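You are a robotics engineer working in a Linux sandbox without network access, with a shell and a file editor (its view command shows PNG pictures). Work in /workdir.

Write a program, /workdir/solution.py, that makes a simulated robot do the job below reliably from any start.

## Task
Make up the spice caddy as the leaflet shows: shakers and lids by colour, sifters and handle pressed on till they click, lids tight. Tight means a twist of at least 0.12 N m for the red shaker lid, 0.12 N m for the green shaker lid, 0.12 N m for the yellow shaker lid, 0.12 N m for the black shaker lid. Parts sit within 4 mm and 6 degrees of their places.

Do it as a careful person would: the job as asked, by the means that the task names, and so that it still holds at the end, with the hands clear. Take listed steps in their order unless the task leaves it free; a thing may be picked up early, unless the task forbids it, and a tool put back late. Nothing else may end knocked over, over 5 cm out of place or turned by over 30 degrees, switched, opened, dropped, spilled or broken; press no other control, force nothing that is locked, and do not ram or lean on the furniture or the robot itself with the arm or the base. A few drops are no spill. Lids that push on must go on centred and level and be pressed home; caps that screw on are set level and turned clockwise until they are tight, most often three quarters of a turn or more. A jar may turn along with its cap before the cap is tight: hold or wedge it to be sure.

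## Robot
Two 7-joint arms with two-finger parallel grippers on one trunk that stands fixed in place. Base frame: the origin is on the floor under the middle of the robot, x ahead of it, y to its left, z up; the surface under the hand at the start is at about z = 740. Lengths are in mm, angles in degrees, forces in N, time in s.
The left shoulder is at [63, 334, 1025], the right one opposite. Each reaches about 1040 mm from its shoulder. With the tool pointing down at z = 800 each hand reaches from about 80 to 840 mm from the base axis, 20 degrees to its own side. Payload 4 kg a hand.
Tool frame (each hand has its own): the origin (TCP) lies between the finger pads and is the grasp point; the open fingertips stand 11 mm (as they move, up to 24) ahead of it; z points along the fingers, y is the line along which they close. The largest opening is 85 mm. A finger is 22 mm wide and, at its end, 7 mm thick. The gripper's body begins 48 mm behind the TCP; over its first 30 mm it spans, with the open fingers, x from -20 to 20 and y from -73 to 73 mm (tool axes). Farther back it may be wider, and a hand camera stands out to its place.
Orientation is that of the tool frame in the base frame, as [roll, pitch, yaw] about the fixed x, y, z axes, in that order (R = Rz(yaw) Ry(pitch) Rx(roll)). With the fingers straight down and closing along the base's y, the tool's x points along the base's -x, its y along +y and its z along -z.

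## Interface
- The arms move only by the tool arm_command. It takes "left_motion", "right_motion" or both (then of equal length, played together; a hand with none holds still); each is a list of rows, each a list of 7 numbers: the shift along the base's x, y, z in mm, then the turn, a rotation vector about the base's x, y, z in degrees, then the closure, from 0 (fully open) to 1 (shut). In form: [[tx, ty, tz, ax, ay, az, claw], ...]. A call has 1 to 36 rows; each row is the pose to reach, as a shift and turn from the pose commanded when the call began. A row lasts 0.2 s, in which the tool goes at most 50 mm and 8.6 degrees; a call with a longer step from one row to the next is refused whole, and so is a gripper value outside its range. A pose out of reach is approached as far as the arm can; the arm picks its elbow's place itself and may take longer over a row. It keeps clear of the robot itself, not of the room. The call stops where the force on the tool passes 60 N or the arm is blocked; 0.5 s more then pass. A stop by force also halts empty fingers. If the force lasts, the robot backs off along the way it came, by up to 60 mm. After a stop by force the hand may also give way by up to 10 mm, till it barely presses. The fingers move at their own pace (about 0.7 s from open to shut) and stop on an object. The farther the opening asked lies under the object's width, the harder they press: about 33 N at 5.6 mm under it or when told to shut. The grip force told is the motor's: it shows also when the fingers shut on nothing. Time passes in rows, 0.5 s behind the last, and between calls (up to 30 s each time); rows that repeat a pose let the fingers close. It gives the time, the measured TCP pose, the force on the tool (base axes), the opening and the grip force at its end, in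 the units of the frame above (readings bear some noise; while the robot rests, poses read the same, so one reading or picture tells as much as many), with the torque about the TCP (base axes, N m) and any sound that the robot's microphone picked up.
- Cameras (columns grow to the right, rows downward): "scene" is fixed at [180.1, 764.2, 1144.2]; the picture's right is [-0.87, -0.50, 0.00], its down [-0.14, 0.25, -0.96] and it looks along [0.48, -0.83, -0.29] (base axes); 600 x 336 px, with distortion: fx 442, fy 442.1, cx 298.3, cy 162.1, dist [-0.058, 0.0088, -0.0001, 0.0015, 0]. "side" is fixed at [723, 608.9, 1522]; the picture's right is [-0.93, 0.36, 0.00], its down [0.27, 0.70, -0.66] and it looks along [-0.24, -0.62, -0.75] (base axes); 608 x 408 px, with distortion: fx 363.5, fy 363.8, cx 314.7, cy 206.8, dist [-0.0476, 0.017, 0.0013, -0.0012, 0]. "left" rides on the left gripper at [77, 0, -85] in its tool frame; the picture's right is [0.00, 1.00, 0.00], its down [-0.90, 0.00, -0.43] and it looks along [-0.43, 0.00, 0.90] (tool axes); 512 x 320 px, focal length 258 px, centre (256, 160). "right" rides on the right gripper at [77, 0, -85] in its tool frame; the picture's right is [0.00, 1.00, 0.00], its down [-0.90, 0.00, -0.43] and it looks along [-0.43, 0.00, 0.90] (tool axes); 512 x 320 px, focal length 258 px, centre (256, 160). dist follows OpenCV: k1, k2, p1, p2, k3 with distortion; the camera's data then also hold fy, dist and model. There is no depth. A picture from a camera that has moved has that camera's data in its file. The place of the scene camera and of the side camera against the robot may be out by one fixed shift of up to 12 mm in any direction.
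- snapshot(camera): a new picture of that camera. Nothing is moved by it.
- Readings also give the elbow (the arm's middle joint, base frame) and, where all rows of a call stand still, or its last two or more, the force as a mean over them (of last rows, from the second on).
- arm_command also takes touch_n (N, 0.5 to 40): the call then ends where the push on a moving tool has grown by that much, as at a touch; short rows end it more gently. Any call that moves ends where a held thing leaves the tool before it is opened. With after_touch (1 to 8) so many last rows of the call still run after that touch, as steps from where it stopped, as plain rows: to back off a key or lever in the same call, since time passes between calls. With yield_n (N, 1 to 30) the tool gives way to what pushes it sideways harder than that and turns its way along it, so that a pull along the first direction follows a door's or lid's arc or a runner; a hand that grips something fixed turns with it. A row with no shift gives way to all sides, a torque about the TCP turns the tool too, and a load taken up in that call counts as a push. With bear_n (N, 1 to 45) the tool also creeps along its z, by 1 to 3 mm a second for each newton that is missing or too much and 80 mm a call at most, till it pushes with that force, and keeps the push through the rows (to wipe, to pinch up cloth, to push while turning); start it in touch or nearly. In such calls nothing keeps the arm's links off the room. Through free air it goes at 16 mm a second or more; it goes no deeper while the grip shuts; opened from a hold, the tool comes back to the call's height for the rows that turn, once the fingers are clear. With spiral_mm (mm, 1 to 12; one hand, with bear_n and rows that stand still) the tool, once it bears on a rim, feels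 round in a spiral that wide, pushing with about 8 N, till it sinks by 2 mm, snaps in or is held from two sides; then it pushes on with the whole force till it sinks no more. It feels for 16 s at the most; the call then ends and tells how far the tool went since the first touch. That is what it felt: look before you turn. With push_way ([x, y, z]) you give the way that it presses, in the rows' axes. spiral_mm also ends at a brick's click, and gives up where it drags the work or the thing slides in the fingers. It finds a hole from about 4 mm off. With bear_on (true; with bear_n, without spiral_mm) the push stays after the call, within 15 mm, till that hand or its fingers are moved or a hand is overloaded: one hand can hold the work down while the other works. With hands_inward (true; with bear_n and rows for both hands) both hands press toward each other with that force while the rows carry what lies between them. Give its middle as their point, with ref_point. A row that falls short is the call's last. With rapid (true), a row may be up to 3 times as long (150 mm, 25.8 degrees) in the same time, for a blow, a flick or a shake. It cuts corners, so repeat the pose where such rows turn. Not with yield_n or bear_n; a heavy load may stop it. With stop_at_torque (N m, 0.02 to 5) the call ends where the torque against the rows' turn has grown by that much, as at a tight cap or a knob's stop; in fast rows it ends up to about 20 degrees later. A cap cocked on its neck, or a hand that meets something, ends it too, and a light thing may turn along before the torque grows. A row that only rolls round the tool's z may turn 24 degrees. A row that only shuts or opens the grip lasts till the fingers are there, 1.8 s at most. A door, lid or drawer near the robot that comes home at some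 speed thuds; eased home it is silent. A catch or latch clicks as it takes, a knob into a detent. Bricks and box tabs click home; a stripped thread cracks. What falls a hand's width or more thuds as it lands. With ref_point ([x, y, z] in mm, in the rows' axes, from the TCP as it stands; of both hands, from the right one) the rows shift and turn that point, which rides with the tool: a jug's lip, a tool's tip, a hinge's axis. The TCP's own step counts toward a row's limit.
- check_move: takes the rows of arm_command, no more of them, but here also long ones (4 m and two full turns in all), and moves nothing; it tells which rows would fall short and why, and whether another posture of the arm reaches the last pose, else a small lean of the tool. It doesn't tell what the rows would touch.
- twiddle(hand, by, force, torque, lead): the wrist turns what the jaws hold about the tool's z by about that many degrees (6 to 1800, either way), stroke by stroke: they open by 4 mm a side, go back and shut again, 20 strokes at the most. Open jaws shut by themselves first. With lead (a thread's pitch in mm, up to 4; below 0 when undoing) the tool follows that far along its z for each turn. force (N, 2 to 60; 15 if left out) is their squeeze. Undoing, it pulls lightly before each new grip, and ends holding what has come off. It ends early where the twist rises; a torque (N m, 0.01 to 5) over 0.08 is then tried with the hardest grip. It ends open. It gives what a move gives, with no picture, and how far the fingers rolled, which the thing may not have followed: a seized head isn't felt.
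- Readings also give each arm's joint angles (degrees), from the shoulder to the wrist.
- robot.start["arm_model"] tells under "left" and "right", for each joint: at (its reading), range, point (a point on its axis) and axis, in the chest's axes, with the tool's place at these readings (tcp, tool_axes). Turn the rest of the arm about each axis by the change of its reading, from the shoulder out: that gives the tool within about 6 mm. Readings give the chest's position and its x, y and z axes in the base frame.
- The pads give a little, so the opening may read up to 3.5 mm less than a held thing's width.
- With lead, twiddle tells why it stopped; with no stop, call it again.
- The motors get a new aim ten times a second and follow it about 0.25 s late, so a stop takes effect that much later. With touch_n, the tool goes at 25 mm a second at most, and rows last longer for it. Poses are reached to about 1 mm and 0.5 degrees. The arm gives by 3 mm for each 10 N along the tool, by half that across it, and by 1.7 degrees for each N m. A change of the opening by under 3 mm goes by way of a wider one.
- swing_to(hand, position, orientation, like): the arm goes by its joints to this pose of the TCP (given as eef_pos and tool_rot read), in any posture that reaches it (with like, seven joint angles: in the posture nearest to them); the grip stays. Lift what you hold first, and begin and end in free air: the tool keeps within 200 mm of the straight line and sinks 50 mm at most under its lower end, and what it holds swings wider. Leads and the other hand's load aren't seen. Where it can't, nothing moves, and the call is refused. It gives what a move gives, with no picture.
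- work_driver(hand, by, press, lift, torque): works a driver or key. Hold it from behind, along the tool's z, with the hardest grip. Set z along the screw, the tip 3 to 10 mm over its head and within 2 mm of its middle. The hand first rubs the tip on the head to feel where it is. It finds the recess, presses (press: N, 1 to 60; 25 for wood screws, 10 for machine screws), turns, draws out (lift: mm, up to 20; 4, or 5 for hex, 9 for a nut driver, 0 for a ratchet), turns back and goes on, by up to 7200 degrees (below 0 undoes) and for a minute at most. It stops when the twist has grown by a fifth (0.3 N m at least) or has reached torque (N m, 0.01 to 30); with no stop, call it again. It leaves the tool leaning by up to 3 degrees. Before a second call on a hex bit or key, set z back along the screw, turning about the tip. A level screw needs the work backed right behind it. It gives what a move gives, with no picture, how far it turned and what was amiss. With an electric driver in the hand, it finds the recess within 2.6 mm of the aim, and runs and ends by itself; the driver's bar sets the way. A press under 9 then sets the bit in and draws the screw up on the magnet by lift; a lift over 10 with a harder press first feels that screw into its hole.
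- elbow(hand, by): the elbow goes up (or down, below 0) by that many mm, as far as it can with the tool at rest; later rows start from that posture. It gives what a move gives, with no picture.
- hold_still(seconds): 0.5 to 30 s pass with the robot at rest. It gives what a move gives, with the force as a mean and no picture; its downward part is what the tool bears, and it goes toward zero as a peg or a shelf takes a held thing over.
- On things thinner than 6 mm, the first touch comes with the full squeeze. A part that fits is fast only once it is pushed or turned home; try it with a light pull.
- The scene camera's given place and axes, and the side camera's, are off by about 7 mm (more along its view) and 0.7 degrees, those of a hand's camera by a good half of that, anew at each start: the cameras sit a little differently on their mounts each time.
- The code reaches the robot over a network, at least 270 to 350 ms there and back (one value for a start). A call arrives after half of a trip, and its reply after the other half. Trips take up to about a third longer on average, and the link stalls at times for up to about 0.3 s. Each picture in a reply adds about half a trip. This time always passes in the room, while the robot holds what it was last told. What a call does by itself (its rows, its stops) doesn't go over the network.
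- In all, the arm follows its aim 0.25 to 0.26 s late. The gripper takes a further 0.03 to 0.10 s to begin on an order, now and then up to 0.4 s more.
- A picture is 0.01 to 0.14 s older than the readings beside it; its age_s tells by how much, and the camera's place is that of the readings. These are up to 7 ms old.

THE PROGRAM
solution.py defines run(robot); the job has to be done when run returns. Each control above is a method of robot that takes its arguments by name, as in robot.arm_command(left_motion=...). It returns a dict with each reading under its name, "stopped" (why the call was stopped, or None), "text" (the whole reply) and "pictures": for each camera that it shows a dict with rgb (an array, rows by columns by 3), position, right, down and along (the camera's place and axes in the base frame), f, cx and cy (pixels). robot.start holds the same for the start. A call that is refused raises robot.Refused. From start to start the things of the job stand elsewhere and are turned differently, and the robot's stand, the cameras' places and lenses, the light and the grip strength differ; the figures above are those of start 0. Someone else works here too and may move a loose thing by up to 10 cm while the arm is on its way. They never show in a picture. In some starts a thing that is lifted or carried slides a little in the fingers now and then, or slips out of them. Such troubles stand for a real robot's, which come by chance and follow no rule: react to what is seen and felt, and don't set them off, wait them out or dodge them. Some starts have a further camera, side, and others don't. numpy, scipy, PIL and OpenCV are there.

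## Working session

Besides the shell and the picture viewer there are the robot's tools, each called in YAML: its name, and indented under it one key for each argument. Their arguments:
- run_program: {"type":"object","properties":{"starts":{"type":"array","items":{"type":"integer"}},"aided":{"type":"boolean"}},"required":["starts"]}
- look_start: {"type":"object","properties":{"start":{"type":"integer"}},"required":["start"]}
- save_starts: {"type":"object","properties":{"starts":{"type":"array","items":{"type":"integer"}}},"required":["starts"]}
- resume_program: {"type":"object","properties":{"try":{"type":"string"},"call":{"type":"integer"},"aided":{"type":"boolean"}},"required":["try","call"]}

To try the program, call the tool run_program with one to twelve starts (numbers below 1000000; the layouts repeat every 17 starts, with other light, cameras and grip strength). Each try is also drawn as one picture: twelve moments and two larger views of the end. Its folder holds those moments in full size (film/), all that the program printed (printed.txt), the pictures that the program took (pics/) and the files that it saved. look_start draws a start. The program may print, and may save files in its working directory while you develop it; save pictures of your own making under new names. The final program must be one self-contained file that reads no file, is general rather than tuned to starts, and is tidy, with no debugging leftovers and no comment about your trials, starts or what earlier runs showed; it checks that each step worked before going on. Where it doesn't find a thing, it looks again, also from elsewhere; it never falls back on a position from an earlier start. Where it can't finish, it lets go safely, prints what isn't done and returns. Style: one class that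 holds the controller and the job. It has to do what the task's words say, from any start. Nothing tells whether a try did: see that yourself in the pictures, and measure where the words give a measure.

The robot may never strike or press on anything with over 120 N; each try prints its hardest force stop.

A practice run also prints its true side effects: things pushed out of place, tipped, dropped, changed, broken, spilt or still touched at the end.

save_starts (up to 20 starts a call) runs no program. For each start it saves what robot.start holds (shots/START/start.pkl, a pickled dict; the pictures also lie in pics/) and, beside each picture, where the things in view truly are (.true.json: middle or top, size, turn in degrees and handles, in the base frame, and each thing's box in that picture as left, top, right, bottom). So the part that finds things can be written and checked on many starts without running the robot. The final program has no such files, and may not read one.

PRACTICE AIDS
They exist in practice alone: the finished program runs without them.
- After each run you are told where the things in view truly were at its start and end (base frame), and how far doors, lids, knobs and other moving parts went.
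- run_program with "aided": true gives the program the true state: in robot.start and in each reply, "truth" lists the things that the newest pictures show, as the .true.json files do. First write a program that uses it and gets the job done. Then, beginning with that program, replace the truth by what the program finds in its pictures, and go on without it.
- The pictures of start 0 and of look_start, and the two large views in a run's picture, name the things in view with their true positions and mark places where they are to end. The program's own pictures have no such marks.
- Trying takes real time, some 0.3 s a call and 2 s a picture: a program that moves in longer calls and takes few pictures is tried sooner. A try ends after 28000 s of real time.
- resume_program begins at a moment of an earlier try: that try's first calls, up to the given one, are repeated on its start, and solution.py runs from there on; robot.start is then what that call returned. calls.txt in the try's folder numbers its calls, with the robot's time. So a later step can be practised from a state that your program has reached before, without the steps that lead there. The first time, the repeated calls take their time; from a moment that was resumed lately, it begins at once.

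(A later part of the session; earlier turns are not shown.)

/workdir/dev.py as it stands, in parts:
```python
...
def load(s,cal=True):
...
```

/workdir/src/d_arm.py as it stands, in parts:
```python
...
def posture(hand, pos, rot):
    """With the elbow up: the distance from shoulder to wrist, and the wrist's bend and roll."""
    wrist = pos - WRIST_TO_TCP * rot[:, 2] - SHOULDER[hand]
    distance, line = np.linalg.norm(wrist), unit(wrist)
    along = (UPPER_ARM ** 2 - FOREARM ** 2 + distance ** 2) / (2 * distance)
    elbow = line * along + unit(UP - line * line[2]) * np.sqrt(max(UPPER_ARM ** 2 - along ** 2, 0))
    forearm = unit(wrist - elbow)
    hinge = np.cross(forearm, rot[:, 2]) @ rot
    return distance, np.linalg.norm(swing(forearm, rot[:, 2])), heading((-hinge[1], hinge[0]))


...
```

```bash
        """Looks whether a part sits where it should."""
        view = self.look(hand)
        self.fitted.append((kind, colour))
        self.track_caddy(hand, [view])
        seat = self.seat(kind, colour)
        found = settle([view], seat, 3.0, rise=3.0)
        if found.support < 0.3 or np.linalg.norm(found.pos - seat.pos) > 5:
            self.fitted.pop()
            raise RuntimeError(f"the {kind} does not sit right")

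    def fit_shaker(self, colour):
        hand, depth = "left", CADDY_HEIGHT - SEAT["shaker"]
        self.fetch(hand, "shaker", colour)
        for nudge in NUDGES:
            pos, rot = self.bring_over(hand, "shaker", colour, depth + 4)
            pos = pos + rot @ nudge
            self.hold_on(hand, pos + UP * (depth + 4), rot, within=0.3)
            if not self.move(hand, pos + UP * (depth - 6), rot, pace=1, touch=4):
                self.move(hand, pos - UP * 5, rot, pace=1.5, touch=6)
            if self.pose(hand)[0][2] < pos[2] + 5:
                self.release(hand, 58, rise=75)
                return self.check_seated(hand, "shaker", colour)
            self.move(hand, np.array([*self.pose(hand)[0][:2], pos[2] + depth + 8]), pace=8)
        raise RuntimeError("the shaker does not go into its pocket")

    def press(self, hand, pos, rot, force):
        """Presses the held part toward its seat at pos; returns whether it clicked."""
        for _ in range(3):
            self.move(hand, self.pose(hand)[0] * (1, 1, 0) + UP * (pos[2] - 12), rot, pace=1, touch=force / 3)
            if "heard" in self.state["text"]:
                return True
        return False

    def fit_sifter(self, colour):
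        hand = "right"
        self.fetch(hand, "sifter")
        for nudge in NUDGES:
            pos, rot = self.bring_over(hand, "sifter", colour, 11)
            self.hold_on(hand, pos + rot @ nudge + UP * 11, rot, within=0.3)
            if self.press(hand, pos, rot, 30):
                self.release(hand, 50, rise=50)
                return self.check_seated(hand, "sifter", colour)
            self.rise(hand, 18, pace=6)
        raise RuntimeError("the sifter does not click")

    def fit_lid(self, colour):
        hand = "right"
        self.fetch(hand, "lid", colour)
        pos, rot = self.bring_over(hand, "lid", colour, 25)
        self.move(hand, pos - UP * 6, rot, pace=1, touch=5)
        self.grip(hand, 56)
        self.held[hand] = None
        seat = self.seat("lid", colour)
        self.hold_on(hand, seat.pos + UP * 31, down(heading(rot[:, 1]) - 90))
        self.state = self.robot.twiddle(hand=hand, by=720, force=20, torque=0.2, lead=3)
        if "rose to the torque" not in self.state["text"]:
            raise RuntimeError("the lid does not come tight")
        self.opening[hand] = self.width(hand)
        self.rise(hand, 55)
        self.check_seated(hand, "lid", colour)

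    def fit_handle(self):
        hand, depth = "right", CADDY_HEIGHT - SEAT["handle"]
        self.fetch(hand, "handle")
        if abs(self.held[hand].rot[2, 2]) < 0.7:
            raise RuntimeError("lying")
        for nudge in NUDGES:
            pos, rot = self.bring_over(hand, "handle", None, depth + 4)
            self.hold_on(hand, pos + rot @ nudge + UP * (depth + 4), rot, within=0.3)
            self.move(hand, pos + rot @ nudge - UP * 5, rot, pace=1, touch=4)
            if self.pose(hand)[0][2] < pos[2] + depth - 5 and self.press(hand, pos, rot, 45):
                self.release(hand, 50, rise=50)
                return self.check_seated(hand, "handle", None)
            self.move(hand, np.array([*self.pose(hand)[0][:2], pos[2] + depth + 8]), pace=8)
        raise RuntimeError("the handle does not click")

    def attempt(self, step, *arguments):
        """Runs a step, again after a setback; returns whether it worked."""
        for _ in range(2):
            try:
                step(*arguments)
                return True
            except (RuntimeError, self.robot.Refused) as setback:
                print(f"{step.__name__}{arguments}: {setback}")
                self.recover()
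        return False

    def recover(self):
        for hand in SIDE:
            if self.held[hand] is not None and self.width(hand) > 8:
                self.set_down(hand)
            self.held[hand] = None
            if self.width(hand) < WIDE - 12:
                self.grip(hand, self.width(hand) + 12)

    def run(self):
        for hand in ("right", "left"):
            self.unfold(hand)
        self.attempt(self.survey)
        self.attempt(self.bring_caddy_near)
        for colour in POCKETS:
            self.attempt(self.fit_shaker, colour)
        self.park("left")
        for step in (self.fit_sifter, self.fit_lid):
            for colour in POCKETS:
                self.attempt(step, colour)
        self.attempt(self.fit_handle)
        self.park("right")


def run(robot):
    CaddyMaker(robot).run()
EOF
python3 - <<'EOF'
p='/workdir/src/a_head.py'; s=open(p).read()
s=s.replace('''# The plan of the table''','''BELIEF = {"shaker": 0.3, "sifter": 0.42, "lid": 0.38, "handle": 0.25}  # the least rating of a thing that is there
NUDGES = np.array([(0, 0, 0), (0, 0, 0), (1.2, 0, 0), (-1.2, 0, 0), (0, 1, 0), (0, -1, 0), (2.4, 0, 0), (-2.4, 0, 0)])

# The plan of the table''')
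open(p,'w').write(s)
p='/workdir/src/c_vis.py'; s=open(p).read()
s=s.replace('''def in_hand(''','''def with_block(views, tray):
    """The long tray, turned so that its block is at the end where the views show wood."""
    def wood(turn):
        top = placed(turn, lattice((-14, 14), np.array([-14, 14]) - BLOCK_PLACE, [BLOCK_HEIGHT]))
        return sum((sample(likeness(v, "wood"), project(v, top)) * sample(v.clear, project(v, top))).sum() for v in views)

    return max(tray, turned(tray, UP * 180, tray.pos), key=wood)


def in_hand(''')
open(p,'w').write(s)
EOF
cat > src/z_dev.py <<'EOF'


# ================= development only
import pickle, os, time, traceback
_LOG = open("log.txt", "w"); _REPLIES = []; _M = [None]
def _r(a, n=1): return np.round(np.asarray(a, float), n).tolist()
def _log(*a):
    print(round(_M[0].state.get("t", 0)), len(_REPLIES), *a, file=_LOG, flush=True)
def _d(t): return f"{t.kind} {t.colour} {_r(t.pos)} z{_r(t.rot[:, 2], 3)} y{heading(t.rot[:, 0]):.1f} s{t.support:.2f} r{t.rating:.2f}"
class _Robot:
    def __init__(s, robot, script=()):
        s.r, s.Refused, s.script = robot, robot.Refused, list(script)
        s.start = s.script.pop(0)[2] if s.script else robot.start
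        _REPLIES.append(("start", None, s.start))
    def __getattr__(s, name):
        def call(**k):
            if s.script:
                was, _, o = s.script.pop(0); assert was == name, (was, name, len(_REPLIES))
                if isinstance(o, str): _REPLIES.append((name, k, o)); raise s.Refused(o)
            else:
                try: o = getattr(s.r, name)(**k)
                except s.Refused as e: _REPLIES.append((name, k, str(e))); _log("REFUSED", name, e); raise
            _REPLIES.append((name, k, o))
            if name != "snapshot":
                h = k.get("hand") or ("left" if "left_motion" in k else "right")
                x = {a: b for a, b in k.items() if "motion" not in a and a != "hand"}
                txt = [l[:150] for l in o["text"].split("\n") if any(w in l for w in ("heard", "stopped", "went", "rolled"))]
                print(" ", round(o["t"]), len(_REPLIES), name[:5], h[0], _r(o[h + "_eef_pos"]), _r(o[h + "_tool_rot"]), "F", _r(o[h + "_contact_force"]), "T", o[h + "_ft_torque"][2], "w", o[h + "_grip_width"], x or "", *txt, file=_LOG, flush=True)
            return o
        return call
def _wrap(name, show):
    f = globals()[name]
    def g(*a, **k):
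        o = f(*a, **k); show(o, *a, **k); return o
    globals()[name] = g
_wrap("in_hand", lambda o, v, g: _log("in_hand", _d(o), "tool", _r((o.pos - v.tcp) @ v.tool), "d", _r((o.pos - g.pos) @ v.tool), _r(rotvec(o.rot @ g.rot.T) @ v.tool)))
_wrap("settle", lambda o, v, g, doubt=10, *a, **k: doubt < 10 and g.kind != "tray" and _log("settle", _d(o), "d", _r(o.pos - g.pos), _r(rotvec(o.rot @ g.rot.T)[2])))
def _wrapm(name, show):
    f = getattr(CaddyMaker, name)
    def g(s, *a, **k):
        if name.startswith(("fit_", "bring_c", "find_", "set_d", "recover")): _log("==", name, *[x for x in a if isinstance(x, str)])
        o = f(s, *a, **k); show(o, s, *a); return o
    g.__name__ = name; setattr(CaddyMaker, name, g)
for _n in ("fit_shaker", "fit_sifter", "fit_lid", "fit_handle", "bring_caddy_near", "find_again", "set_down", "recover"): _wrapm(_n, lambda *a: None)
_wrapm("survey", lambda o, s: [_log("found", _d(t)) for t in s.things()] + [_log("mounts", _r(list(s.mount.values()), 2))])
_wrapm("plan_grasp", lambda o, s, h, t: _log("plan", t.kind, _r(o.pos), f"yaw {heading(o.rot[:, 1]) - 90:.0f} lean {np.degrees(np.arccos(min(1, -o.rot[2, 2]))):.0f} open {o.opening} room {o.room:.1f} worth {o.worth:.1f}"))
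_wrapm("caddy_route", lambda o, s: _log("route", o))
def run(robot, script=()):
    if os.path.exists("/workdir/resume.txt") and not script:
        f, n = open("/workdir/resume.txt").read().split(); script = pickle.load(open(f, "rb"))[:int(n) + 1]
    t0 = time.time(); m = _M[0] = CaddyMaker(_Robot(robot, script))
    try: m.run()
    except Exception: print(traceback.format_exc()[-600:])
    pickle.dump(_REPLIES, open("replies.pkl", "wb"))
    print("fitted", len(m.fitted), "t", m.state["t"], "calls", len(_REPLIES), "real", round(time.time() - t0))
EOF
cat > build.sh <<'EOF'
cd /workdir/src; if [ "$1" = final ]; then cat a_head.py b_geo.py c_vis.py d_arm.py e_job.py > ../solution.py; else cat a_head.py b_geo.py c_vis.py d_arm.py e_job.py z_dev.py > ../solution.py; fi; cd ..; python3 -m py_compile solution.py && wc -l solution.py
EOF
sh build.sh; cd /tmp && python3 - <<'EOF'
import sys; sys.path.insert(0,'/workdir')
from solution import *
print(CAMERA_AXES.round(3).T)
import pickle
d=pickle.load(open('/workdir/data/17.pkl','rb'))
for v in d['views'][:8]: print(np.round(posture('left',v['tcp'],v['rot'])),v['joints'][5:])
print(down(0,20)[:,2], down(0,20)[:,0])
EOF
```

```text
1276 solution.py
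[[ 0.     1.     0.   ]
 [-0.903  0.    -0.429]
 [-0.429  0.     0.903]]
[665.  84. -62.] [83.7, 60.1]
[616.  76. -76.] [76.4, 75.0]
[605.  75. -93.] [75.4, 91.8]
[ 625.   78. -108.] [77.9, 107.1]
[685.  77. -97.] [77.5, 93.3]
[629.  54. -38.] [54.0, 37.3]
[707.  84.  42.] [84.7, -37.2]
[700.  79. 112.] [81.1, -103.4]
[ 0.34202014  0.         -0.93969262] [-0.93969262  0.         -0.34202014]
```

```bash
cd /workdir && sed -i 's/heading((-hinge\[1\], hinge\[0\]))/heading((-hinge[1], -hinge[0]))/' src/d_arm.py && sh build.sh && (python3 -m pyflakes solution.py 2>&1 | head; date)
```

```text
1276 solution.py
python3.13: No module named pyflakes
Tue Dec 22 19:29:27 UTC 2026
```

run_program:
  starts: [15,11,6]

```text
start 15: the program ran to its end; ended at 2773 s after 1331 calls; force stops 0; side effects: none; picture: runs/008_start15/film.png
truly, at the start (base frame, mm): spice caddy middle [604.0, 10.0, 757.0], turned -99.0 degrees; paprika shaker middle [640.0, 207.0, 788.0], turned 56.0 degrees; oregano shaker middle [473.0, 248.0, 784.0], turned -35.0 degrees; garlic shaker middle [555.0, 209.0, 788.0], turned -89.0 degrees; pepper shaker middle [655.0, 322.0, 788.0], turned -63.0 degrees; white sifter middle [550.0, -180.0, 749.0], turned 90.0 degrees; red shaker lid middle [635.0, -302.0, 756.0], turned 90.0 degrees; white sifter middle [550.0, -240.0, 749.0], turned 90.0 degrees; green shaker lid middle [663.0, -225.0, 756.0], turned -96.0 degrees; white sifter middle [550.0, -300.0, 749.0], turned 90.0 degrees; yellow shaker lid middle [658.0, -389.0, 756.0], turned -120.0 degrees; white sifter middle [561.0, -355.0, 749.0], turned -99.0 degrees; black shaker lid middle [756.0, -243.0, 752.0], turned -46.0 degrees; caddy handle middle [595.0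, -415.0, 819.0], turned 90.0 degrees; shaker tray middle [604.0, 256.0, 746.0], turned -91.0 degrees; lid tray middle [595.0, -300.0, 754.0], turned -90.0 degrees
truly, at the end (base frame, mm): spice caddy middle [535.0, 10.0, 757.0], turned -100.0 degrees; paprika shaker middle [499.0, 64.0, 792.0], turned 79.0 degrees; oregano shaker middle [482.0, -26.0, 792.0], turned -11.0 degrees; garlic shaker middle [589.0, 47.0, 792.0], turned 169.0 degrees; pepper shaker middle [399.0, -159.0, 784.0], turned 169.0 degrees; white sifter middle [380.0, 160.0, 745.0], turned 149.0 degrees; red shaker lid middle [635.0, -302.0, 756.0], turned 90.0 degrees; white sifter middle [499.0, 64.0, 834.0], turned 50.0 degrees; green shaker lid middle [663.0, -225.0, 756.0], turned -96.0 degrees; white sifter middle [482.0, -26.0, 834.0], turned 154.0 degrees; yellow shaker lid middle [658.0, -389.0, 756.0], turned -120.0 degrees; white sifter middle [589.0, 47.0, 834.0], turned 42.0 degrees; black shaker lid middle [756.0, -243.0, 752.0], turned -46.0 degrees; caddy handle middle [535.0, 10.0, 826.0], turned 140.0 degrees; lid tray middle [595.0, -300.0, 754.0], turned -90.0 degrees; shaker tray middle [604.0, 256.0, 746.0], turned -91.0 degrees
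fit_shaker('black',): the shaker does not go into its pocket
fit_shaker('black',): the shaker does not go into its pocket
fit_sifter('black',): the sifter does not click
fit_sifter('black',): the sifter does not click
fit_lid('red',): the fingers do not get round the lid
fit_lid('red',): the fingers do not get round the lid
fit_lid('green',): the fingers do not get round the lid
fit_lid('green',): the fingers do not get round the lid
fit_lid('yellow',): the fingers do not get round the lid
fit_lid('yellow',): the fingers do not get round the lid
fit_lid('black',): the fingers do not get round the lid
fit_lid('black',): the fingers do not get round the lid
fitted 7 t 2772.5 calls 1332 real 2610

start 11: the program ran to its end; ended at 2071 s after 924 calls; force stops 0; side effects: caddy handle is still touched; picture: runs/008_start11/film.png
truly, at the start (base frame, mm): spice caddy middle [604.0, 162.0, 757.0], turned -69.0 degrees; paprika shaker middle [643.0, 352.0, 788.0], turned -87.0 degrees; oregano shaker middle [432.0, 392.0, 784.0], turned -75.0 degrees; garlic shaker middle [570.0, 370.0, 788.0], turned 3.0 degrees; pepper shaker middle [643.0, 448.0, 788.0], turned -92.0 degrees; white sifter middle [442.0, -51.0, 745.0], turned 166.0 degrees; red shaker lid middle [654.0, -158.0, 756.0], turned 95.0 degrees; white sifter middle [564.0, -104.0, 749.0], turned 95.0 degrees; green shaker lid middle [643.0, -39.0, 756.0], turned 95.0 degrees; white sifter middle [569.0, -164.0, 749.0], turned 95.0 degrees; yellow shaker lid middle [660.0, -218.0, 756.0], turned 95.0 degrees; white sifter middle [460.0, -181.0, 745.0], turned 103.0 degrees; black shaker lid middle [649.0, -98.0, 756.0], turned 95.0 degrees; caddy handle middle [625.0, -274.0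, 819.0], turned 95.0 degrees; lid tray middle [614.0, -160.0, 754.0], turned -85.0 degrees; shaker tray middle [595.0, 400.0, 746.0], turned -90.0 degrees
truly, at the end (base frame, mm): spice caddy middle [384.0, -197.0, 763.0], turned -70.0 degrees; paprika shaker middle [323.0, -171.0, 796.0], turned -160.0 degrees; oregano shaker middle [356.0, -257.0, 795.0], turned -72.0 degrees; garlic shaker middle [410.0, -139.0, 801.0], turned -73.0 degrees; pepper shaker middle [407.0, 439.0, 784.0], turned -92.0 degrees; white sifter middle [354.0, -259.0, 836.0], turned -161.0 degrees; red shaker lid middle [322.0, -172.0, 835.0], turned 26.0 degrees; white sifter middle [424.0, -94.0, 745.0], turned -88.0 degrees; green shaker lid middle [354.0, -259.0, 833.0], turned 84.0 degrees; white sifter middle [408.0, -140.0, 843.0], turned 38.0 degrees; yellow shaker lid middle [408.0, -140.0, 840.0], turned 128.0 degrees; white sifter middle [321.0, -172.0, 838.0], turned 78.0 degrees; black shaker lid middle [443.0, -224.0, 768.0], turned -150.0 degrees; caddy handle middle [381.0, -199.0, 831.0], turned 145.0 degrees; lid tray middle [614.0, -160.0, 754.0], turned -85.0 degrees; shaker tray middle [595.0, 400.0, 746.0], turned -90.0 degrees
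fit_shaker('black',): the fingers do not get round the shaker
fit_shaker('black',): the fingers do not get round the shaker
fit_sifter('black',): the sifter does not click
fit_sifter('black',): the sifter does not click
fit_lid('black',): the lid does not come tight
fit_lid('black',): the black lid is not to be seen
fit_handle(): the caddy does not keep still
, *a); return o
  File "solution.py", line 1200, in recover
    self.set_down(hand)
    ~~~~~~~~~~~~~^^^^^^
  File "solution.py", line 1263, in g
    o = f(s, *a, **k); show(o, s, *a); return o
  File "solution.py", line 1010, in set_down
    self.travel(hand, pos + UP * 12, rot)
    ~~~~~~~~~~~^^^^^^^^^^^^^^^^^^^^^^^^^^
  File "solution.py", line 715, in travel
    self.lower(hand, pos, rot)
    ~~~~~~~~~~^^^^^^^^^^^^^^^^
  File "solution.py", line 686, in lower
    raise RuntimeError(f"the {hand} hand met something on its way down")
RuntimeError: the right hand met something on its way down

fitted 9 t 2071.2 calls 925 real 1903

start 6: the program ran to its end; ended at 2118 s after 943 calls; force stops 0; side effects: none; picture: runs/008_start6/film.png
truly, at the start (base frame, mm): spice caddy middle [694.0, 20.0, 757.0], turned -99.0 degrees; paprika shaker middle [723.0, 219.0, 788.0], turned 142.0 degrees; oregano shaker middle [533.0, 364.0, 784.0], turned -64.0 degrees; garlic shaker middle [537.0, 170.0, 784.0], turned 88.0 degrees; pepper shaker middle [802.0, 412.0, 784.0], turned -12.0 degrees; white sifter middle [676.0, -189.0, 749.0], turned 93.0 degrees; red shaker lid middle [767.0, -307.0, 756.0], turned 93.0 degrees; white sifter middle [559.0, -209.0, 745.0], turned 30.0 degrees; green shaker lid middle [761.0, -187.0, 756.0], turned 93.0 degrees; white sifter middle [581.0,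 -301.0, 745.0], turned 171.0 degrees; yellow shaker lid middle [770.0, -367.0, 756.0], turned 93.0 degrees; white sifter middle [574.0, -365.0, 745.0], turned -11.0 degrees; black shaker lid middle [764.0, -247.0, 756.0], turned 93.0 degrees; caddy handle middle [733.0, -421.0, 819.0], turned 93.0 degrees; shaker tray middle [695.0, 250.0, 746.0], turned -90.0 degrees; lid tray middle [727.0, -307.0, 754.0], turned -87.0 degrees
truly, at the end (base frame, mm): spice caddy middle [547.0, 0.0, 757.0], turned -103.0 degrees; paprika shaker middle [512.0, 55.0, 792.0], turned 168.0 degrees; oregano shaker middle [492.0, -36.0, 792.0], turned -104.0 degrees; garlic shaker middle [534.0, 278.0, 763.0], turned -29.0 degrees; pepper shaker middle [582.0, -55.0, 792.0], turned 77.0 degrees; white sifter middle [676.0, -189.0, 749.0], turned 93.0 degrees; red shaker lid middle [767.0, -307.0, 756.0], turned 93.0 degrees; white sifter middle [512.0, 55.0, 834.0], turned -12.0 degrees; green shaker lid middle [492.0, -36.0, 831.0], turned 63.0 degrees; white sifter middle [492.0, -36.0, 834.0], turned -159.0 degrees; yellow shaker lid middle [604.0, 35.0, 772.0], turned -78.0 degrees; white sifter middle [582.0, -55.0, 834.0], turned -110.0 degrees; black shaker lid middle [764.0, -247.0, 756.0], turned 93.0 degrees; caddy handle middle [547.0, 0.0, 826.0], turned 140.0 degrees; lid tray middle [727.0, -307.0, 754.0], turned -87.0 degrees; shaker tray middle [695.0, 250.0, 746.0], turned -90.0 degrees
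fit_shaker('yellow',): the left hand was stopped: stopped in row 7 (left hand): the held thing left the tool; the commanded pose is now the measured one
fit_shaker('yellow',): the yellow shaker is not to be seen
fit_sifter('yellow',): the sifter does not click
fit_sifter('yellow',): the sifter does not click
fit_lid('red',): the fingers do not get round the lid
fit_lid('red',): the fingers do not get round the lid
fit_lid('yellow',): the lid does not come tight
fit_lid('yellow',): the yellow lid is not to be seen
fit_lid('black',): the fingers do not get round the lid
fit_lid('black',): the fingers do not get round the lid
fitted 8 t 2118.2 calls 944 real 1798
```

```bash
cd /workdir && ls -la runs/008_start15 | head -12 && grep -v "^  " runs/008_start6/log.txt | cut -c1-170 | sed -n 16,80p
```

```text
total 120988
drwxr-xr-x  4 agent agent      4096 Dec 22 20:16 .
drwxr-xr-x 22 agent agent      4096 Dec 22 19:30 ..
-rw-r--r--  1 agent agent     32252 Jan  1  1970 calls.txt
drwxr-xr-x  2 agent agent      4096 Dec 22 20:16 film
-rw-r--r--  1 agent agent   1400086 Jan  1  1970 film.png
-rw-r--r--  1 agent agent    147414 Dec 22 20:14 log.txt
drwxr-xr-x  2 agent agent     20480 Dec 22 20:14 pics
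-rw-r--r--  1 agent agent       703 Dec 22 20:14 printed.txt
-rw-r--r--  1 agent agent 122203925 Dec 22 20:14 replies.pkl
-rw-r--r--  1 agent agent     64281 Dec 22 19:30 solution.py
173 67 found handle None [732.2, -420.7, 747.0] z[0.008, -0.011, 1.0] y0.0 s0.70 r0.48
173 67 mounts [[1.98, 4.4, 0.68, -0.38, -0.37, -0.17], [1.21, 0.5, 2.23, 0.23, 0.13, 0.13]]
173 67 == bring_caddy_near
182 71 settle caddy None [693.7, 20.3, 740.0] z[-0.0, -0.0, 1.0] y-9.7 s0.95 r0.80 d [-0.1, 0.0, 0.0] -0.1
182 71 route [array([-75., -10.,   0.]), array([-150.,  -20.,    0.])]
191 75 settle caddy None [693.9, 20.5, 740.0] z[0.0, -0.0, 1.0] y-9.6 s0.90 r0.40 d [0.2, 0.1, -0.0] 0.0
216 84 settle caddy None [545.9, 0.5, 740.0] z[0.0, -0.0, 1.0] y-10.2 s0.94 r0.79 d [2.0, 0.0, 0.0] -0.5
223 86 == fit_shaker red
223 86 plan shaker [723.1, 219.2, 805.0] yaw -218 lean 0 open 64 room 9.0 worth 16.0
223 86 plan shaker [723.1, 219.2, 805.0] yaw -218 lean 0 open 64 room 9.0 worth 16.0
232 90 settle shaker red [723.0, 219.2, 744.0] z[0.0, -0.0, 1.0] y-38.4 s0.92 r0.76 d [-0.1, -0.0, -0.0] -0.4
232 90 plan shaker [723.0, 219.2, 805.0] yaw -218 lean 0 open 64 room 9.0 worth 16.0
244 95 settle shaker red [723.3, 219.2, 743.9] z[0.0, -0.0, 1.0] y-39.4 s0.78 r0.46 d [0.3, 0.0, -0.0] -1.0
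249 98 in_hand shaker red [722.8, 218.7, 771.5] z[0.004, -0.003, 1.0] y-38.8 s0.77 r0.39 tool [-0.2, 0.1, 62.1] d [-0.0, 0.2, -0.1] [-0.0, -0.3, 0.0]
259 103 in_hand shaker red [509.1, 54.6, 790.0] z[-0.001, 0.005, 1.0] y-9.7 s0.78 r0.31 tool [-0.1, 0.2, 61.8] d [0.1, 0.0, -0.3] [-0.0, -0.1, 0.0]
259 103 settle caddy None [545.8, 0.1, 740.0] z[0.0, -0.0, 1.0] y-10.0 s0.90 r0.47 d [-0.1, -0.4, 0.0] 0.1
294 119 settle caddy None [545.7, 0.3, 740.0] z[0.0, -0.0, 1.0] y-10.1 s0.96 r0.51 d [-0.1, 0.2, 0.0] -0.1
294 119 settle shaker red [508.4, 53.5, 748.0] z[0.0, -0.0, 1.0] y-9.5 s0.91 r0.35 d [-0.1, -0.1, 0.0] 0.7
294 119 == fit_shaker green
294 119 plan shaker [533.5, 363.7, 801.0] yaw -154 lean 0 open 64 room 9.0 worth 16.0
294 119 plan shaker [533.5, 363.7, 801.0] yaw -154 lean 0 open 64 room 9.0 worth 16.0
301 122 settle shaker green [532.8, 362.7, 740.0] z[-0.0, 0.0, 1.0] y26.1 s0.70 r0.27 d [-0.7, -1.0, -0.0] 0.0
301 122 == find_again left shaker green
312 127 plan shaker [532.9, 363.5, 801.0] yaw -153 lean 0 open 64 room 9.0 worth 16.0
321 131 settle shaker green [532.5, 363.8, 740.0] z[-0.0, -0.0, 1.0] y25.1 s0.90 r0.41 d [-0.4, 0.3, -0.0] -1.9
321 131 plan shaker [532.5, 363.8, 801.0] yaw -155 lean 0 open 64 room 9.0 worth 16.0
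329 134 settle shaker green [532.4, 363.8, 740.1] z[-0.0, -0.0, 1.0] y25.1 s0.68 r0.40 d [-0.1, 0.0, 0.1] -0.0
334 137 in_hand shaker green [532.4, 364.1, 768.3] z[-0.001, -0.001, 1.0] y25.0 s0.75 r0.32 tool [-0.5, 0.1, 61.2] d [0.2, 0.1, -0.3] [-0.0, 0.1, 0.0]
345 142 in_hand shaker green [492.9, -37.4, 787.1] z[-0.0, 0.004, 1.0] y-10.2 s0.75 r0.27 tool [-0.1, 0.2, 61.0] d [0.4, 0.1, -0.2] [-0.0, 0.2, 0.0]
345 142 settle caddy None [545.9, 0.1, 740.0] z[0.0, -0.0, 1.0] y-10.1 s0.80 r0.33 d [0.1, -0.2, -0.0] 0.1
366 151 settle caddy None [546.0, -0.0, 740.0] z[0.0, -0.0, 1.0] y-10.2 s0.95 r0.37 d [0.2, -0.1, -0.0] -0.2
366 151 settle shaker green [492.4, -37.3, 748.1] z[0.0, -0.0, 1.0] y-9.4 s0.79 r0.13 d [-0.1, -0.2, 0.1] 0.9
366 151 == fit_shaker yellow
366 151 plan shaker [537.4, 169.3, 801.0] yaw -182 lean 0 open 64 room 9.0 worth 16.0
366 151 plan shaker [537.4, 169.3, 801.0] yaw -182 lean 0 open 64 room 9.0 worth 16.0
372 154 settle shaker yellow [537.3, 169.6, 740.1] z[-0.0, -0.0, 1.0] y-2.8 s0.84 r0.33 d [-0.2, 0.3, 0.1] -0.7
372 154 plan shaker [537.3, 169.6, 801.1] yaw -183 lean 0 open 64 room 9.0 worth 16.0
388 161 settle shaker yellow [537.8, 169.5, 740.0] z[-0.0, -0.0, 1.0] y-3.2 s0.79 r0.34 d [0.5, -0.1, -0.0] -0.4
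393 164 in_hand shaker yellow [536.8, 169.7, 768.4] z[0.009, -0.0, 1.0] y-2.9 s0.79 r0.25 tool [0.0, 0.1, 61.0] d [-0.1, 0.2, -0.4] [-0.0, -0.6, 0.0]
396 165 == recover
398 166 == fit_shaker yellow
398 166 == find_again left shaker yellow
438 188 == recover
438 188 == fit_shaker black
438 188 plan shaker [802.1, 412.3, 801.0] yaw -193 lean 8 open 64 room 9.0 worth 10.0
438 188 plan shaker [802.1, 412.3, 801.0] yaw -193 lean 8 open 64 room 9.0 worth 10.0
446 192 settle shaker black [801.2, 411.2, 740.0] z[0.0, 0.0, 1.0] y-8.6 s0.72 r0.57 d [-0.9, -1.1, 0.0] 4.4
446 192 plan shaker [801.2, 411.2, 801.0] yaw -189 lean 8 open 64 room 9.0 worth 10.0
456 196 settle shaker black [801.5, 412.4, 740.0] z[0.0, 0.0, 1.0] y-12.6 s0.74 r0.58 d [0.3, 1.2, 0.0] -4.0
461 199 in_hand shaker black [800.3, 410.9, 767.6] z[0.003, -0.002, 1.0] y-8.6 s0.59 r0.43 tool [-9.3, 0.8, 61.0] d [-0.4, 0.7, 0.1] [-0.0, -0.2, 0.0]
461 199 == set_down left
466 202 in_hand shaker black [679.9, 439.7, 753.2] z[0.001, 0.006, 1.0] y-8.7 s0.58 r0.42 tool [-9.5, 0.8, 61.0] d [-0.2, 0.0, 0.0] [-0.0, -0.1, 0.0]
476 206 plan shaker [680.5, 440.3, 801.0] yaw -188 lean 0 open 64 room 9.0 worth 16.0
480 209 settle shaker black [681.0, 441.0, 739.9] z[-0.0, 0.0, 1.0] y-12.1 s0.75 r0.38 d [0.6, 0.8, -0.1] -3.7
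480 209 plan shaker [681.0, 441.0, 800.9] yaw -192 lean 0 open 64 room 9.0 worth 16.0
492 214 settle shaker black [681.3, 441.0, 740.0] z[-0.0, 0.0, 1.0] y-12.9 s0.74 r0.51 d [0.3, 0.0, 0.0] -0.9
497 217 in_hand shaker black [680.0, 440.7, 768.0] z[0.009, -0.002, 1.0] y-12.2 s0.80 r0.54 tool [-0.6, 0.1, 61.5] d [-0.1, 0.2, -0.0] [0.0, -0.5, 0.0]
508 222 in_hand shaker black [582.4, -52.8, 787.1] z[-0.005, -0.012, 1.0] y80.1 s0.85 r0.59 tool [-0.5, -0.2, 61.7] d [0.2, -0.3, 0.1] [0.0, 0.7, -0.0]
508 222 settle caddy None [545.8, 0.7, 740.0] z[0.0, -0.0, 1.0] y-10.1 s0.90 r0.58 d [-0.2, 0.7, -0.0] 0.1
541 237 settle caddy None [545.9, 0.8, 740.0] z[0.0, -0.0, 1.0] y-10.2 s0.96 r0.60 d [0.1, 0.1, -0.0] -0.1
541 237 settle shaker black [582.6, -52.8, 747.9] z[0.0, -0.0, 1.0] y-10.5 s0.82 r0.58 d [-0.5, -0.2, -0.1] -0.3
550 239 == fit_sifter red
550 239 plan sifter [558.0, -208.7, 765.0] yaw -165 lean 0 open 50 room 6.3 worth 12.6
550 239 plan sifter [675.6, -189.2, 769.0] yaw -120 lean 0 open 50 room 6.3 worth 12.6
550 239 plan sifter [580.8, -301.5, 765.0] yaw -180 lean 0 open 50 room 6.3 worth 12.6
```

```bash
cd /workdir && cat > lg.sh <<'EOF'
# lg.sh run from to  (call numbers)
awk -v a=$2 -v b=$3 '$2>=a && $2<=b' runs/$1/log.txt | sed -e 's/, /,/g' -e "s/{'touch_n': \([0-9.]*\)}/tn\1/" -e 's/stopped in row \([0-9]*\) ([a-z ]*): the force on the tool changed.*/TOUCH\1/' -e 's/stopped in row \([0-9]*\) ([a-z ]*): the held thing left.*/LEFT\1/' -e 's/arm_c //' -e 's/^  //' -e 's/\.0\([],]\)/\1/g' -e 's/-0\([],]\)/0\1/g' | cut -c1-${4:-150}
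EOF
sh lg.sh 008_start6 99 119; echo; sh lg.sh 008_start6 162 166
```

```text
252 99 l [722.9,218.9,905.6] [179.9,-0.3,-38.8] F [-0.2,0,-1.3] T 0.01 w 45.8 
255 100 l [507.6,54.3,906.9] [-180,-0.4,-10.2] F [-0.1,0.6,-2.4] T 0.0 w 45.8 
257 101 l [508.9,53.3,873.6] [-180,-0.4,-10.2] F [-0.6,-0.7,-1.9] T 0.02 w 45.8 
259 102 l [508.5,55.3,851.8] [179.6,-0.8,-9.7] F [-0.1,-0.4,-2.2] T 0.02 w 45.8 tn6
259 103 in_hand shaker red [509.1,54.6,790] z[-0.001,0.005,1] y-9.7 s0.78 r0.31 tool [-0.1,0.2,61.8] d [0.1,0,-0.3] [0,-0.1,0]
259 103 settle caddy None [545.8,0.1,740] z[0,0,1] y-10.0 s0.90 r0.47 d [-0.1,-0.4,0] 0.1
263 104 l [508.2,54,839.1] [-179.7,-0.9,-10.3] F [-0.5,-0.5,-1.5] T -0.02 w 45.8 tn6
264 105 l [508,52.9,839.8] [179.6,-0.8,-10.2] F [-0.4,-0.3,-1.2] T 0.0 w 45.8 
266 106 l [507.9,53.6,840.1] [180,-0.5,-9.8] F [0.2,-0.5,-1.5] T -0.01 w 45.8 
268 107 l [507.9,55.2,839.8] [180,-0.5,-9.8] F [-0.8,0,-1.5] T 0.03 w 45.8 
270 108 l [507.5,53.8,839.7] [179.9,-1.2,-10.3] F [-0.1,-0.8,-1.9] T 0.04 w 45.8 
272 109 l [507.7,53.5,840.2] [179.8,-0.6,-9.9] F [1,0.4,-1.6] T 0.0 w 45.8 
274 110 l [508.6,53.6,839.9] [179.8,-0.6,-9.9] F [0.4,-0.1,-2.3] T 0.0 w 45.8 
276 111 l [507.8,53.3,839] [180,-0.7,-10.2] F [0.2,-0.3,-1] T -0.02 w 45.8 
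278 112 l [507.2,54,840] [180,-0.8,-10.2] F [0.1,-0.2,-0.7] T 0.03 w 45.8 
280 113 l [508.5,54.4,839.5] [-180,-0.7,-10.2] F [-0.3,-0.6,-0.3] T -0.02 w 45.8 
282 114 l [507.6,54,840.2] [180,-0.7,-9.7] F [0.1,-0.5,-0.8] T 0.0 w 45.8 
285 115 l [508.1,53,829.6] [179.6,-1,-10.2] F [-0.4,-0.3,-1.1] T 0.02 w 45.8 tn4
290 116 l [508.3,53.4,810.2] [179.9,-0.5,-10] F [0.3,0,0] T -0.03 w 45.8 tn6 TOUCH17
291 117 l [507.5,53.1,810.1] [179.9,-0.4,-10] F [-0.5,-0.3,-0.3] T -0.04 w 58.2 
294 118 l [507.1,53.5,885.1] [179.9,-0.5,-10] F [-0.5,0.1,0.7] T 0.02 w 58.2 
294 119 settle caddy None [545.7,0.3,740] z[0,0,1] y-10.1 s0.96 r0.51 d [-0.1,0.2,0] -0.1
294 119 settle shaker red [508.4,53.5,748] z[0,0,1] y-9.5 s0.91 r0.35 d [-0.1,-0.1,0] 0.7
294 119 == fit_shaker green
294 119 plan shaker [533.5,363.7,801] yaw -154 lean 0 open 64 room 9.0 worth 16.0
294 119 plan shaker [533.5,363.7,801] yaw -154 lean 0 open 64 room 9.0 worth 16.0

390 162 l [537.3,169.9,801.4] [179.9,0.1,-2.9] F [0.4,-0.1,0] T 0.0 w 45.9 
393 163 l [536.8,170,829.4] [179.9,0,-2.9] F [0,-0.6,-1.4] T -0.04 w 45.9 
393 164 in_hand shaker yellow [536.8,169.7,768.4] z[0.009,0,1] y-2.9 s0.79 r0.25 tool [0,0.1,61] d [-0.1,0.2,-0.4] [0,-0.6,0]
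396 165 l [536,170,913] [-179.8,-0.2,-2.9] F [0.5,-0.6,-0.4] T 0.0 w 0.0  LEFT7
396 165 == recover
398 166 l [536,170,913] [-179.8,-0.2,-2.9] F [-0.5,1.3,0.3] T 0.0 w 11.9 
398 166 == fit_shaker yellow
398 166 == find_again left shaker yellow
```

```bash
cd /workdir && grep -n "== " runs/008_start15/log.txt | awk '{printf "%s:%s%s ",$2,$4,$5}' | cut -c1-900; echo;  grep -n "== " runs/008_start11/log.txt | awk '{printf "%s:%s%s ",$2,$4,$5}' | cut -c1-900; echo; grep -n "== " runs/008_start6/log.txt | awk '{printf "%s:%s%s ",$2,$4,$5}' | cut -c1-900
```

```text
67:bring_caddy_near 86:fit_shakerred 117:fit_shakergreen 148:fit_shakeryellow 174:fit_shakerblack 187:set_downleft 322:recover 322:set_downleft 332:fit_shakerblack 335:find_againleft 344:find_againleft 486:recover 486:set_downleft 498:fit_sifterred 502:find_againright 541:fit_siftergreen 572:fit_sifteryellow 606:fit_sifterblack 758:recover 758:set_downright 768:fit_sifterblack 912:recover 912:set_downright 922:fit_lidred 927:find_againright 937:find_againright 947:find_againright 957:find_againright 966:find_againright 971:recover 971:fit_lidred 975:find_againright 984:find_againright 993:find_againright 1002:find_againright 1012:find_againright 1018:recover 1018:fit_lidgreen 1022:find_againright 1031:find_againright 1040:find_againright 1049:find_againright 1058:find_againright 1064:recover 1064:fit_lidgreen 1068:find_againright 1077:find_againright 1087:find_againright 1097:find_againr

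64:bring_caddy_near 83:fit_shakerred 110:fit_shakergreen 143:fit_shakeryellow 174:fit_shakerblack 183:set_downleft 193:find_againleft 202:find_againleft 212:find_againleft 222:find_againleft 231:find_againleft 237:recover 237:fit_shakerblack 241:find_againleft 251:find_againleft 261:find_againleft 270:find_againleft 279:find_againleft 284:recover 286:fit_sifterred 315:fit_siftergreen 339:fit_sifteryellow 374:fit_sifterblack 378:find_againright 531:recover 531:set_downright 540:fit_sifterblack 690:recover 690:set_downright 699:fit_lidred 724:fit_lidgreen 754:fit_lidyellow 782:fit_lidblack 786:find_againright 818:recover 819:fit_lidblack 819:find_againright 841:recover 841:fit_handle 921:recover 921:set_downright 

67:bring_caddy_near 86:fit_shakerred 119:fit_shakergreen 122:find_againleft 151:fit_shakeryellow 165:recover 166:fit_shakeryellow 166:find_againleft 188:recover 188:fit_shakerblack 199:set_downleft 239:fit_sifterred 269:fit_siftergreen 299:fit_sifteryellow 445:recover 446:set_downright 455:fit_sifteryellow 595:recover 596:set_downright 605:fit_sifterblack 636:fit_lidred 640:find_againright 650:find_againright 659:find_againright 669:find_againright 678:find_againright 683:recover 683:fit_lidred 687:find_againright 697:find_againright 706:find_againright 715:find_againright 725:find_againright 730:recover 730:fit_lidgreen 759:fit_lidyellow 790:recover 791:fit_lidyellow 791:find_againright 816:recover 816:fit_lidblack 820:find_againright 830:find_againright 839:find_againright 849:find_againright 858:find_againright 864:recover 864:fit_lidblack 868:find_againright 878:find_againright 888:f
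```

```bash
cd /workdir && sh lg.sh 008_start6 636 652 | grep -v " [lr] \[" ; echo; sh lg.sh 008_start11 174 204| grep -v " [lr] \["; echo; sh lg.sh 008_start15 174 222 | awk '$3!="l" || /TOUCH/'; python3 - <<'EOF'
import pickle,numpy as np
R=pickle.load(open('/workdir/runs/008_start6/replies.pkl','rb'))
print([l for l in R[116][2]['text'].split('\n') if 'stopped' in l])
E=[];cmd={}
for n,k,o in R[1:]:
    if n=='swing_to': cmd[k['hand']]=np.array(k['position'],float)
    if n=='twiddle': cmd[k['hand']]=np.array(o[k['hand']+'_eef_pos'])
    if n=='arm_command':
        h='left' if 'left_motion' in k else 'right'; m=np.array(o[h+'_eef_pos'])
        if o['stopped']: cmd[h]=m.copy(); E.append([np.nan]*3); continue
        cmd[h]=cmd[h]+k[h+'_motion'][-1][:3]; E.append(m-cmd[h])
E=np.array(E); print(E[:50].round(1).tolist()); d=np.diff(E,axis=0); print(np.nanstd(d,0)/2**.5, np.nanstd(E[2:]-E[:-2],0)/2**.5, np.nanstd(E[6:]-E[:-6],0)/2**.5)
EOF
```

```text
1373 636 settle caddy None [546,0.3,740] z[0,0,1] y-10.2 s0.90 r0.59 d [-0.1,0,0] 0.0
1373 636 settle sifter black [583.1,-52.8,829.7] z[0,0,1] y-10.2 s0.93 r0.87 d [-0.1,0.3,1.2] -0.0
1373 636 == fit_lid red
1373 636 plan lid [767.4,-307.6,773] yaw -225 lean 0 open 60 room 6.8 worth 13.5
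1373 636 plan lid [767.4,-307.6,773] yaw -225 lean 0 open 60 room 6.8 worth 13.5
1384 640 settle lid red [767.4,-306,744] z[0,0,1] y0.0 s0.84 r0.23 d [0,1.6,0] 0.0
1384 640 == find_again right lid red
1398 646 plan lid [767.5,-306.6,773] yaw -225 lean 0 open 60 room 6.8 worth 13.5
1408 650 settle lid red [767.3,-306,744] z[0,0,1] y0.0 s0.81 r0.19 d [-0.1,0.6,0] 0.0
1408 650 == find_again right lid red

410 174 settle caddy None [443.4,111.7,740] z[0,0,1] y21.0 s0.92 r0.56 d [0,0,0] 0.2
410 174 settle shaker yellow [469.3,170,748.7] z[0,0,1] y21.2 s0.93 r0.72 d [-0.6,-1.1,0.7] 0.2
410 174 == fit_shaker black
410 174 plan shaker [642.9,448.4,805] yaw -183 lean 0 open 64 room 9.0 worth 16.0
410 174 plan shaker [642.9,448.4,805] yaw -183 lean 0 open 64 room 9.0 worth 16.0
416 177 settle shaker black [646.1,446.7,743.9] z[0,0,1] y-2.2 s0.68 r0.31 d [3.2,-1.6,-0.1] 0.6
416 177 plan shaker [646.1,446.7,804.9] yaw -182 lean 0 open 64 room 9.0 worth 16.0
424 180 settle shaker black [642.5,448.2,743.8] z[0,0,1] y-1.8 s0.77 r0.30 d [-3.7,1.5,-0.1] 0.4
429 183 in_hand shaker black [634.6,447.2,770.5] z[0.162,-0.005,0.987] y-1.9 s0.74 r0.36 tool [-11.3,0,62.2] d [-11.3,-0.2,0.4] [0,-9.3,0]
429 183 == set_down left
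434 186 in_hand shaker black [401.3,441.6,751.1] z[-0.005,-0.003,1] y-1.7 s0.79 r0.37 tool [-11.2,-0.1,61.9] d [0.1,-0.1,-0.4] [0,-0.1,0]
444 190 plan shaker [399.4,439.8,801] yaw -182 lean 0 open 64 room 9.0 worth 16.0
448 193 settle shaker black [402.5,440.6,740.1] z[0,0,1] y-3.0 s0.51 r0.08 d [3.2,0.8,0.1] -0.8
448 193 == find_again left shaker black
459 198 plan shaker [406.2,439.8,801] yaw -182 lean 0 open 64 room 9.0 worth 16.0
467 202 settle shaker black [406.9,440.1,740] z[0,0,1] y-3.7 s0.82 r0.16 d [0.7,0.3,0] -1.4
467 202 == find_again left shaker black

395 174 settle caddy None [535.1,10.1,740] z[0,0,1] y-11.4 s0.83 r0.48 d [0.3,-0.2,0] -0.0
395 174 settle shaker yellow [589.5,45.7,749.4] z[0,0,1] y-12.4 s0.92 r0.80 d [0.2,-0.4,1.4] -1.0
395 174 == fit_shaker black
395 174 plan shaker [660.6,323.7,805] yaw -156 lean 0 open 64 room 9.0 worth 16.0
395 174 plan shaker [660.6,323.7,805] yaw -156 lean 0 open 64 room 9.0 worth 16.0
403 177 settle shaker black [655.6,320.5,744] z[0,0,1] y27.1 s0.70 r0.40 d [-5,-3.3,0] 2.7
403 177 plan shaker [655.6,320.5,805] yaw -153 lean 0 open 64 room 9.0 worth 16.0
417 184 settle shaker black [655,321.2,743.9] z[0,0,1] y25.2 s0.75 r0.50 d [-0.6,0.7,-0.1] -1.8
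422 187 in_hand shaker black [649.4,315.9,770.9] z[0.142,0.071,0.987] y26.9 s0.76 r0.56 tool [-7.6,0.5,61.4] d [-7.6,0.6,0.5] [0,-9.2,0]
422 187 == set_down left
427 190 in_hand shaker black [659.7,460,752.3] z[0.001,0,1] y27.0 s0.79 r0.61 tool [-7.5,0.7,61.2] d [0.1,0.2,-0.3] [0,-0.2,0]
432 192 l [657.4,459.7,803.5] [-180,-9.3,27.1] F [-1.2,-1.1,1] T 0.0 w 45.8 tn3 TOUCH11
436 194 plan shaker [659.9,460.2,801] yaw -153 lean 0 open 64 room 9.0 worth 16.0
440 197 settle shaker black [666,464.3,739.9] z[0,0,1] y24.7 s0.90 r0.65 d [6,4.1,-0.1] -2.3
440 197 plan shaker [666,464.3,800.9] yaw -155 lean 0 open 64 room 9.0 worth 16.0
448 200 settle shaker black [666.5,463.4,739.9] z[0,0,1] y25.8 s0.62 r0.43 d [0.6,-0.8,-0.1] 1.1
452 203 in_hand shaker black [666.7,463.8,767.8] z[0.003,0.002,1] y24.9 s0.66 r0.47 tool [-0.1,1.1,60.9] d [-0.4,1,0.3] [0,-0.2,0]
463 208 in_hand shaker black [569.6,-51.3,781.7] z[0.03,0.152,0.988] y78.6 s0.71 r0.52 tool [-6.5,1,66.1] d [-6.4,-0.2,5.2] [0,-8.8,0]
463 208 settle caddy None [536.4,10,740] z[0,0,1] y-11.2 s0.89 r0.48 d [1.3,-0.1,0] 0.2
484 218 l [571,-49,836.7] [-180,-9,78.7] F [0.3,-0.4,0.9] T -0.01 w 45.9 tn4 TOUCH12
489 222 in_hand shaker black [571.9,-43.6,788.6] z[0.003,0.002,1] y78.7 s0.79 r0.52 tool [-6.5,0.9,65.9] d [0,-0.1,-0.2] [0,-0.1,0]
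489 222 settle caddy None [536.3,9.7,740] z[0,0,1] y-11.3 s0.90 r0.53 d [-0.1,-0.3,0] -0.1
[]
[[0.6, -0.9, 0.1], [0.9, -0.3, 0.3], [0.0, 0.4, 0.5], [0.4, 0.5, -0.1], [-0.3, -0.6, 1.1], [-0.8, 0.6, -1.0], [-1.6, -0.1, 0.0], [-1.2, 0.2, 0.6], [-0.6, 0.5, 1.1], [-0.5, 1.0, -0.4], [1.0, 1.3, 1.1], [-1.1, -0.1, 1.0], [-0.9, -0.4, 0.9], [0.2, -0.4, 0.9], [0.7, 0.5, 2.0], [-0.7, -1.4, 1.1], [-0.6, 0.6, 0.5], [-0.2, -0.2, -0.3], [-0.4, 0.0, 0.6], [-0.2, -0.9, -0.3], [0.2, 0.3, -0.1], [-0.7, -0.1, -0.9], [-0.3, 0.2, -0.3], [-0.1, 0.8, -0.6], [-1.4, 0.4, 0.4], [-0.8, -0.6, -0.5], [-0.6, -0.4, 1.4], [-1.2, 2.2, -0.3], [-0.2, -0.3, -0.3], [-0.1, 0.0, 0.3], [0.3, -0.0, -0.7], [0.4, -0.1, -0.5], [1.0, -1.2, 1.1], [1.0, 0.1, 0.9], [0.0, 0.1, 0.5], [-0.4, 0.3, -0.3], [0.2, -0.4, -0.1], [0.2, 0.4, -0.8], [0.3, -0.0, -0.2], [-0.2, -0.9, 1.9], [0.0, -0.9, 0.4], [0.6, -0.6, 0.7], [-0.6, 0.2, 0.1], [-0.2, -0.2, 0.1], [0.1, -0.4, -0.1], [0.2, 0.3, -1.7], [0.2, -0.8, -0.3], [-0.4, 0.1, 0.2], [-0.4, -0.4, -0.2], [0.1, 0.1, -0.5]]
[0.41643168 0.45114516 0.4896061 ] [0.47856571 0.50639981 0.53098555] [0.47679586 0.51259285 0.61260994]
```

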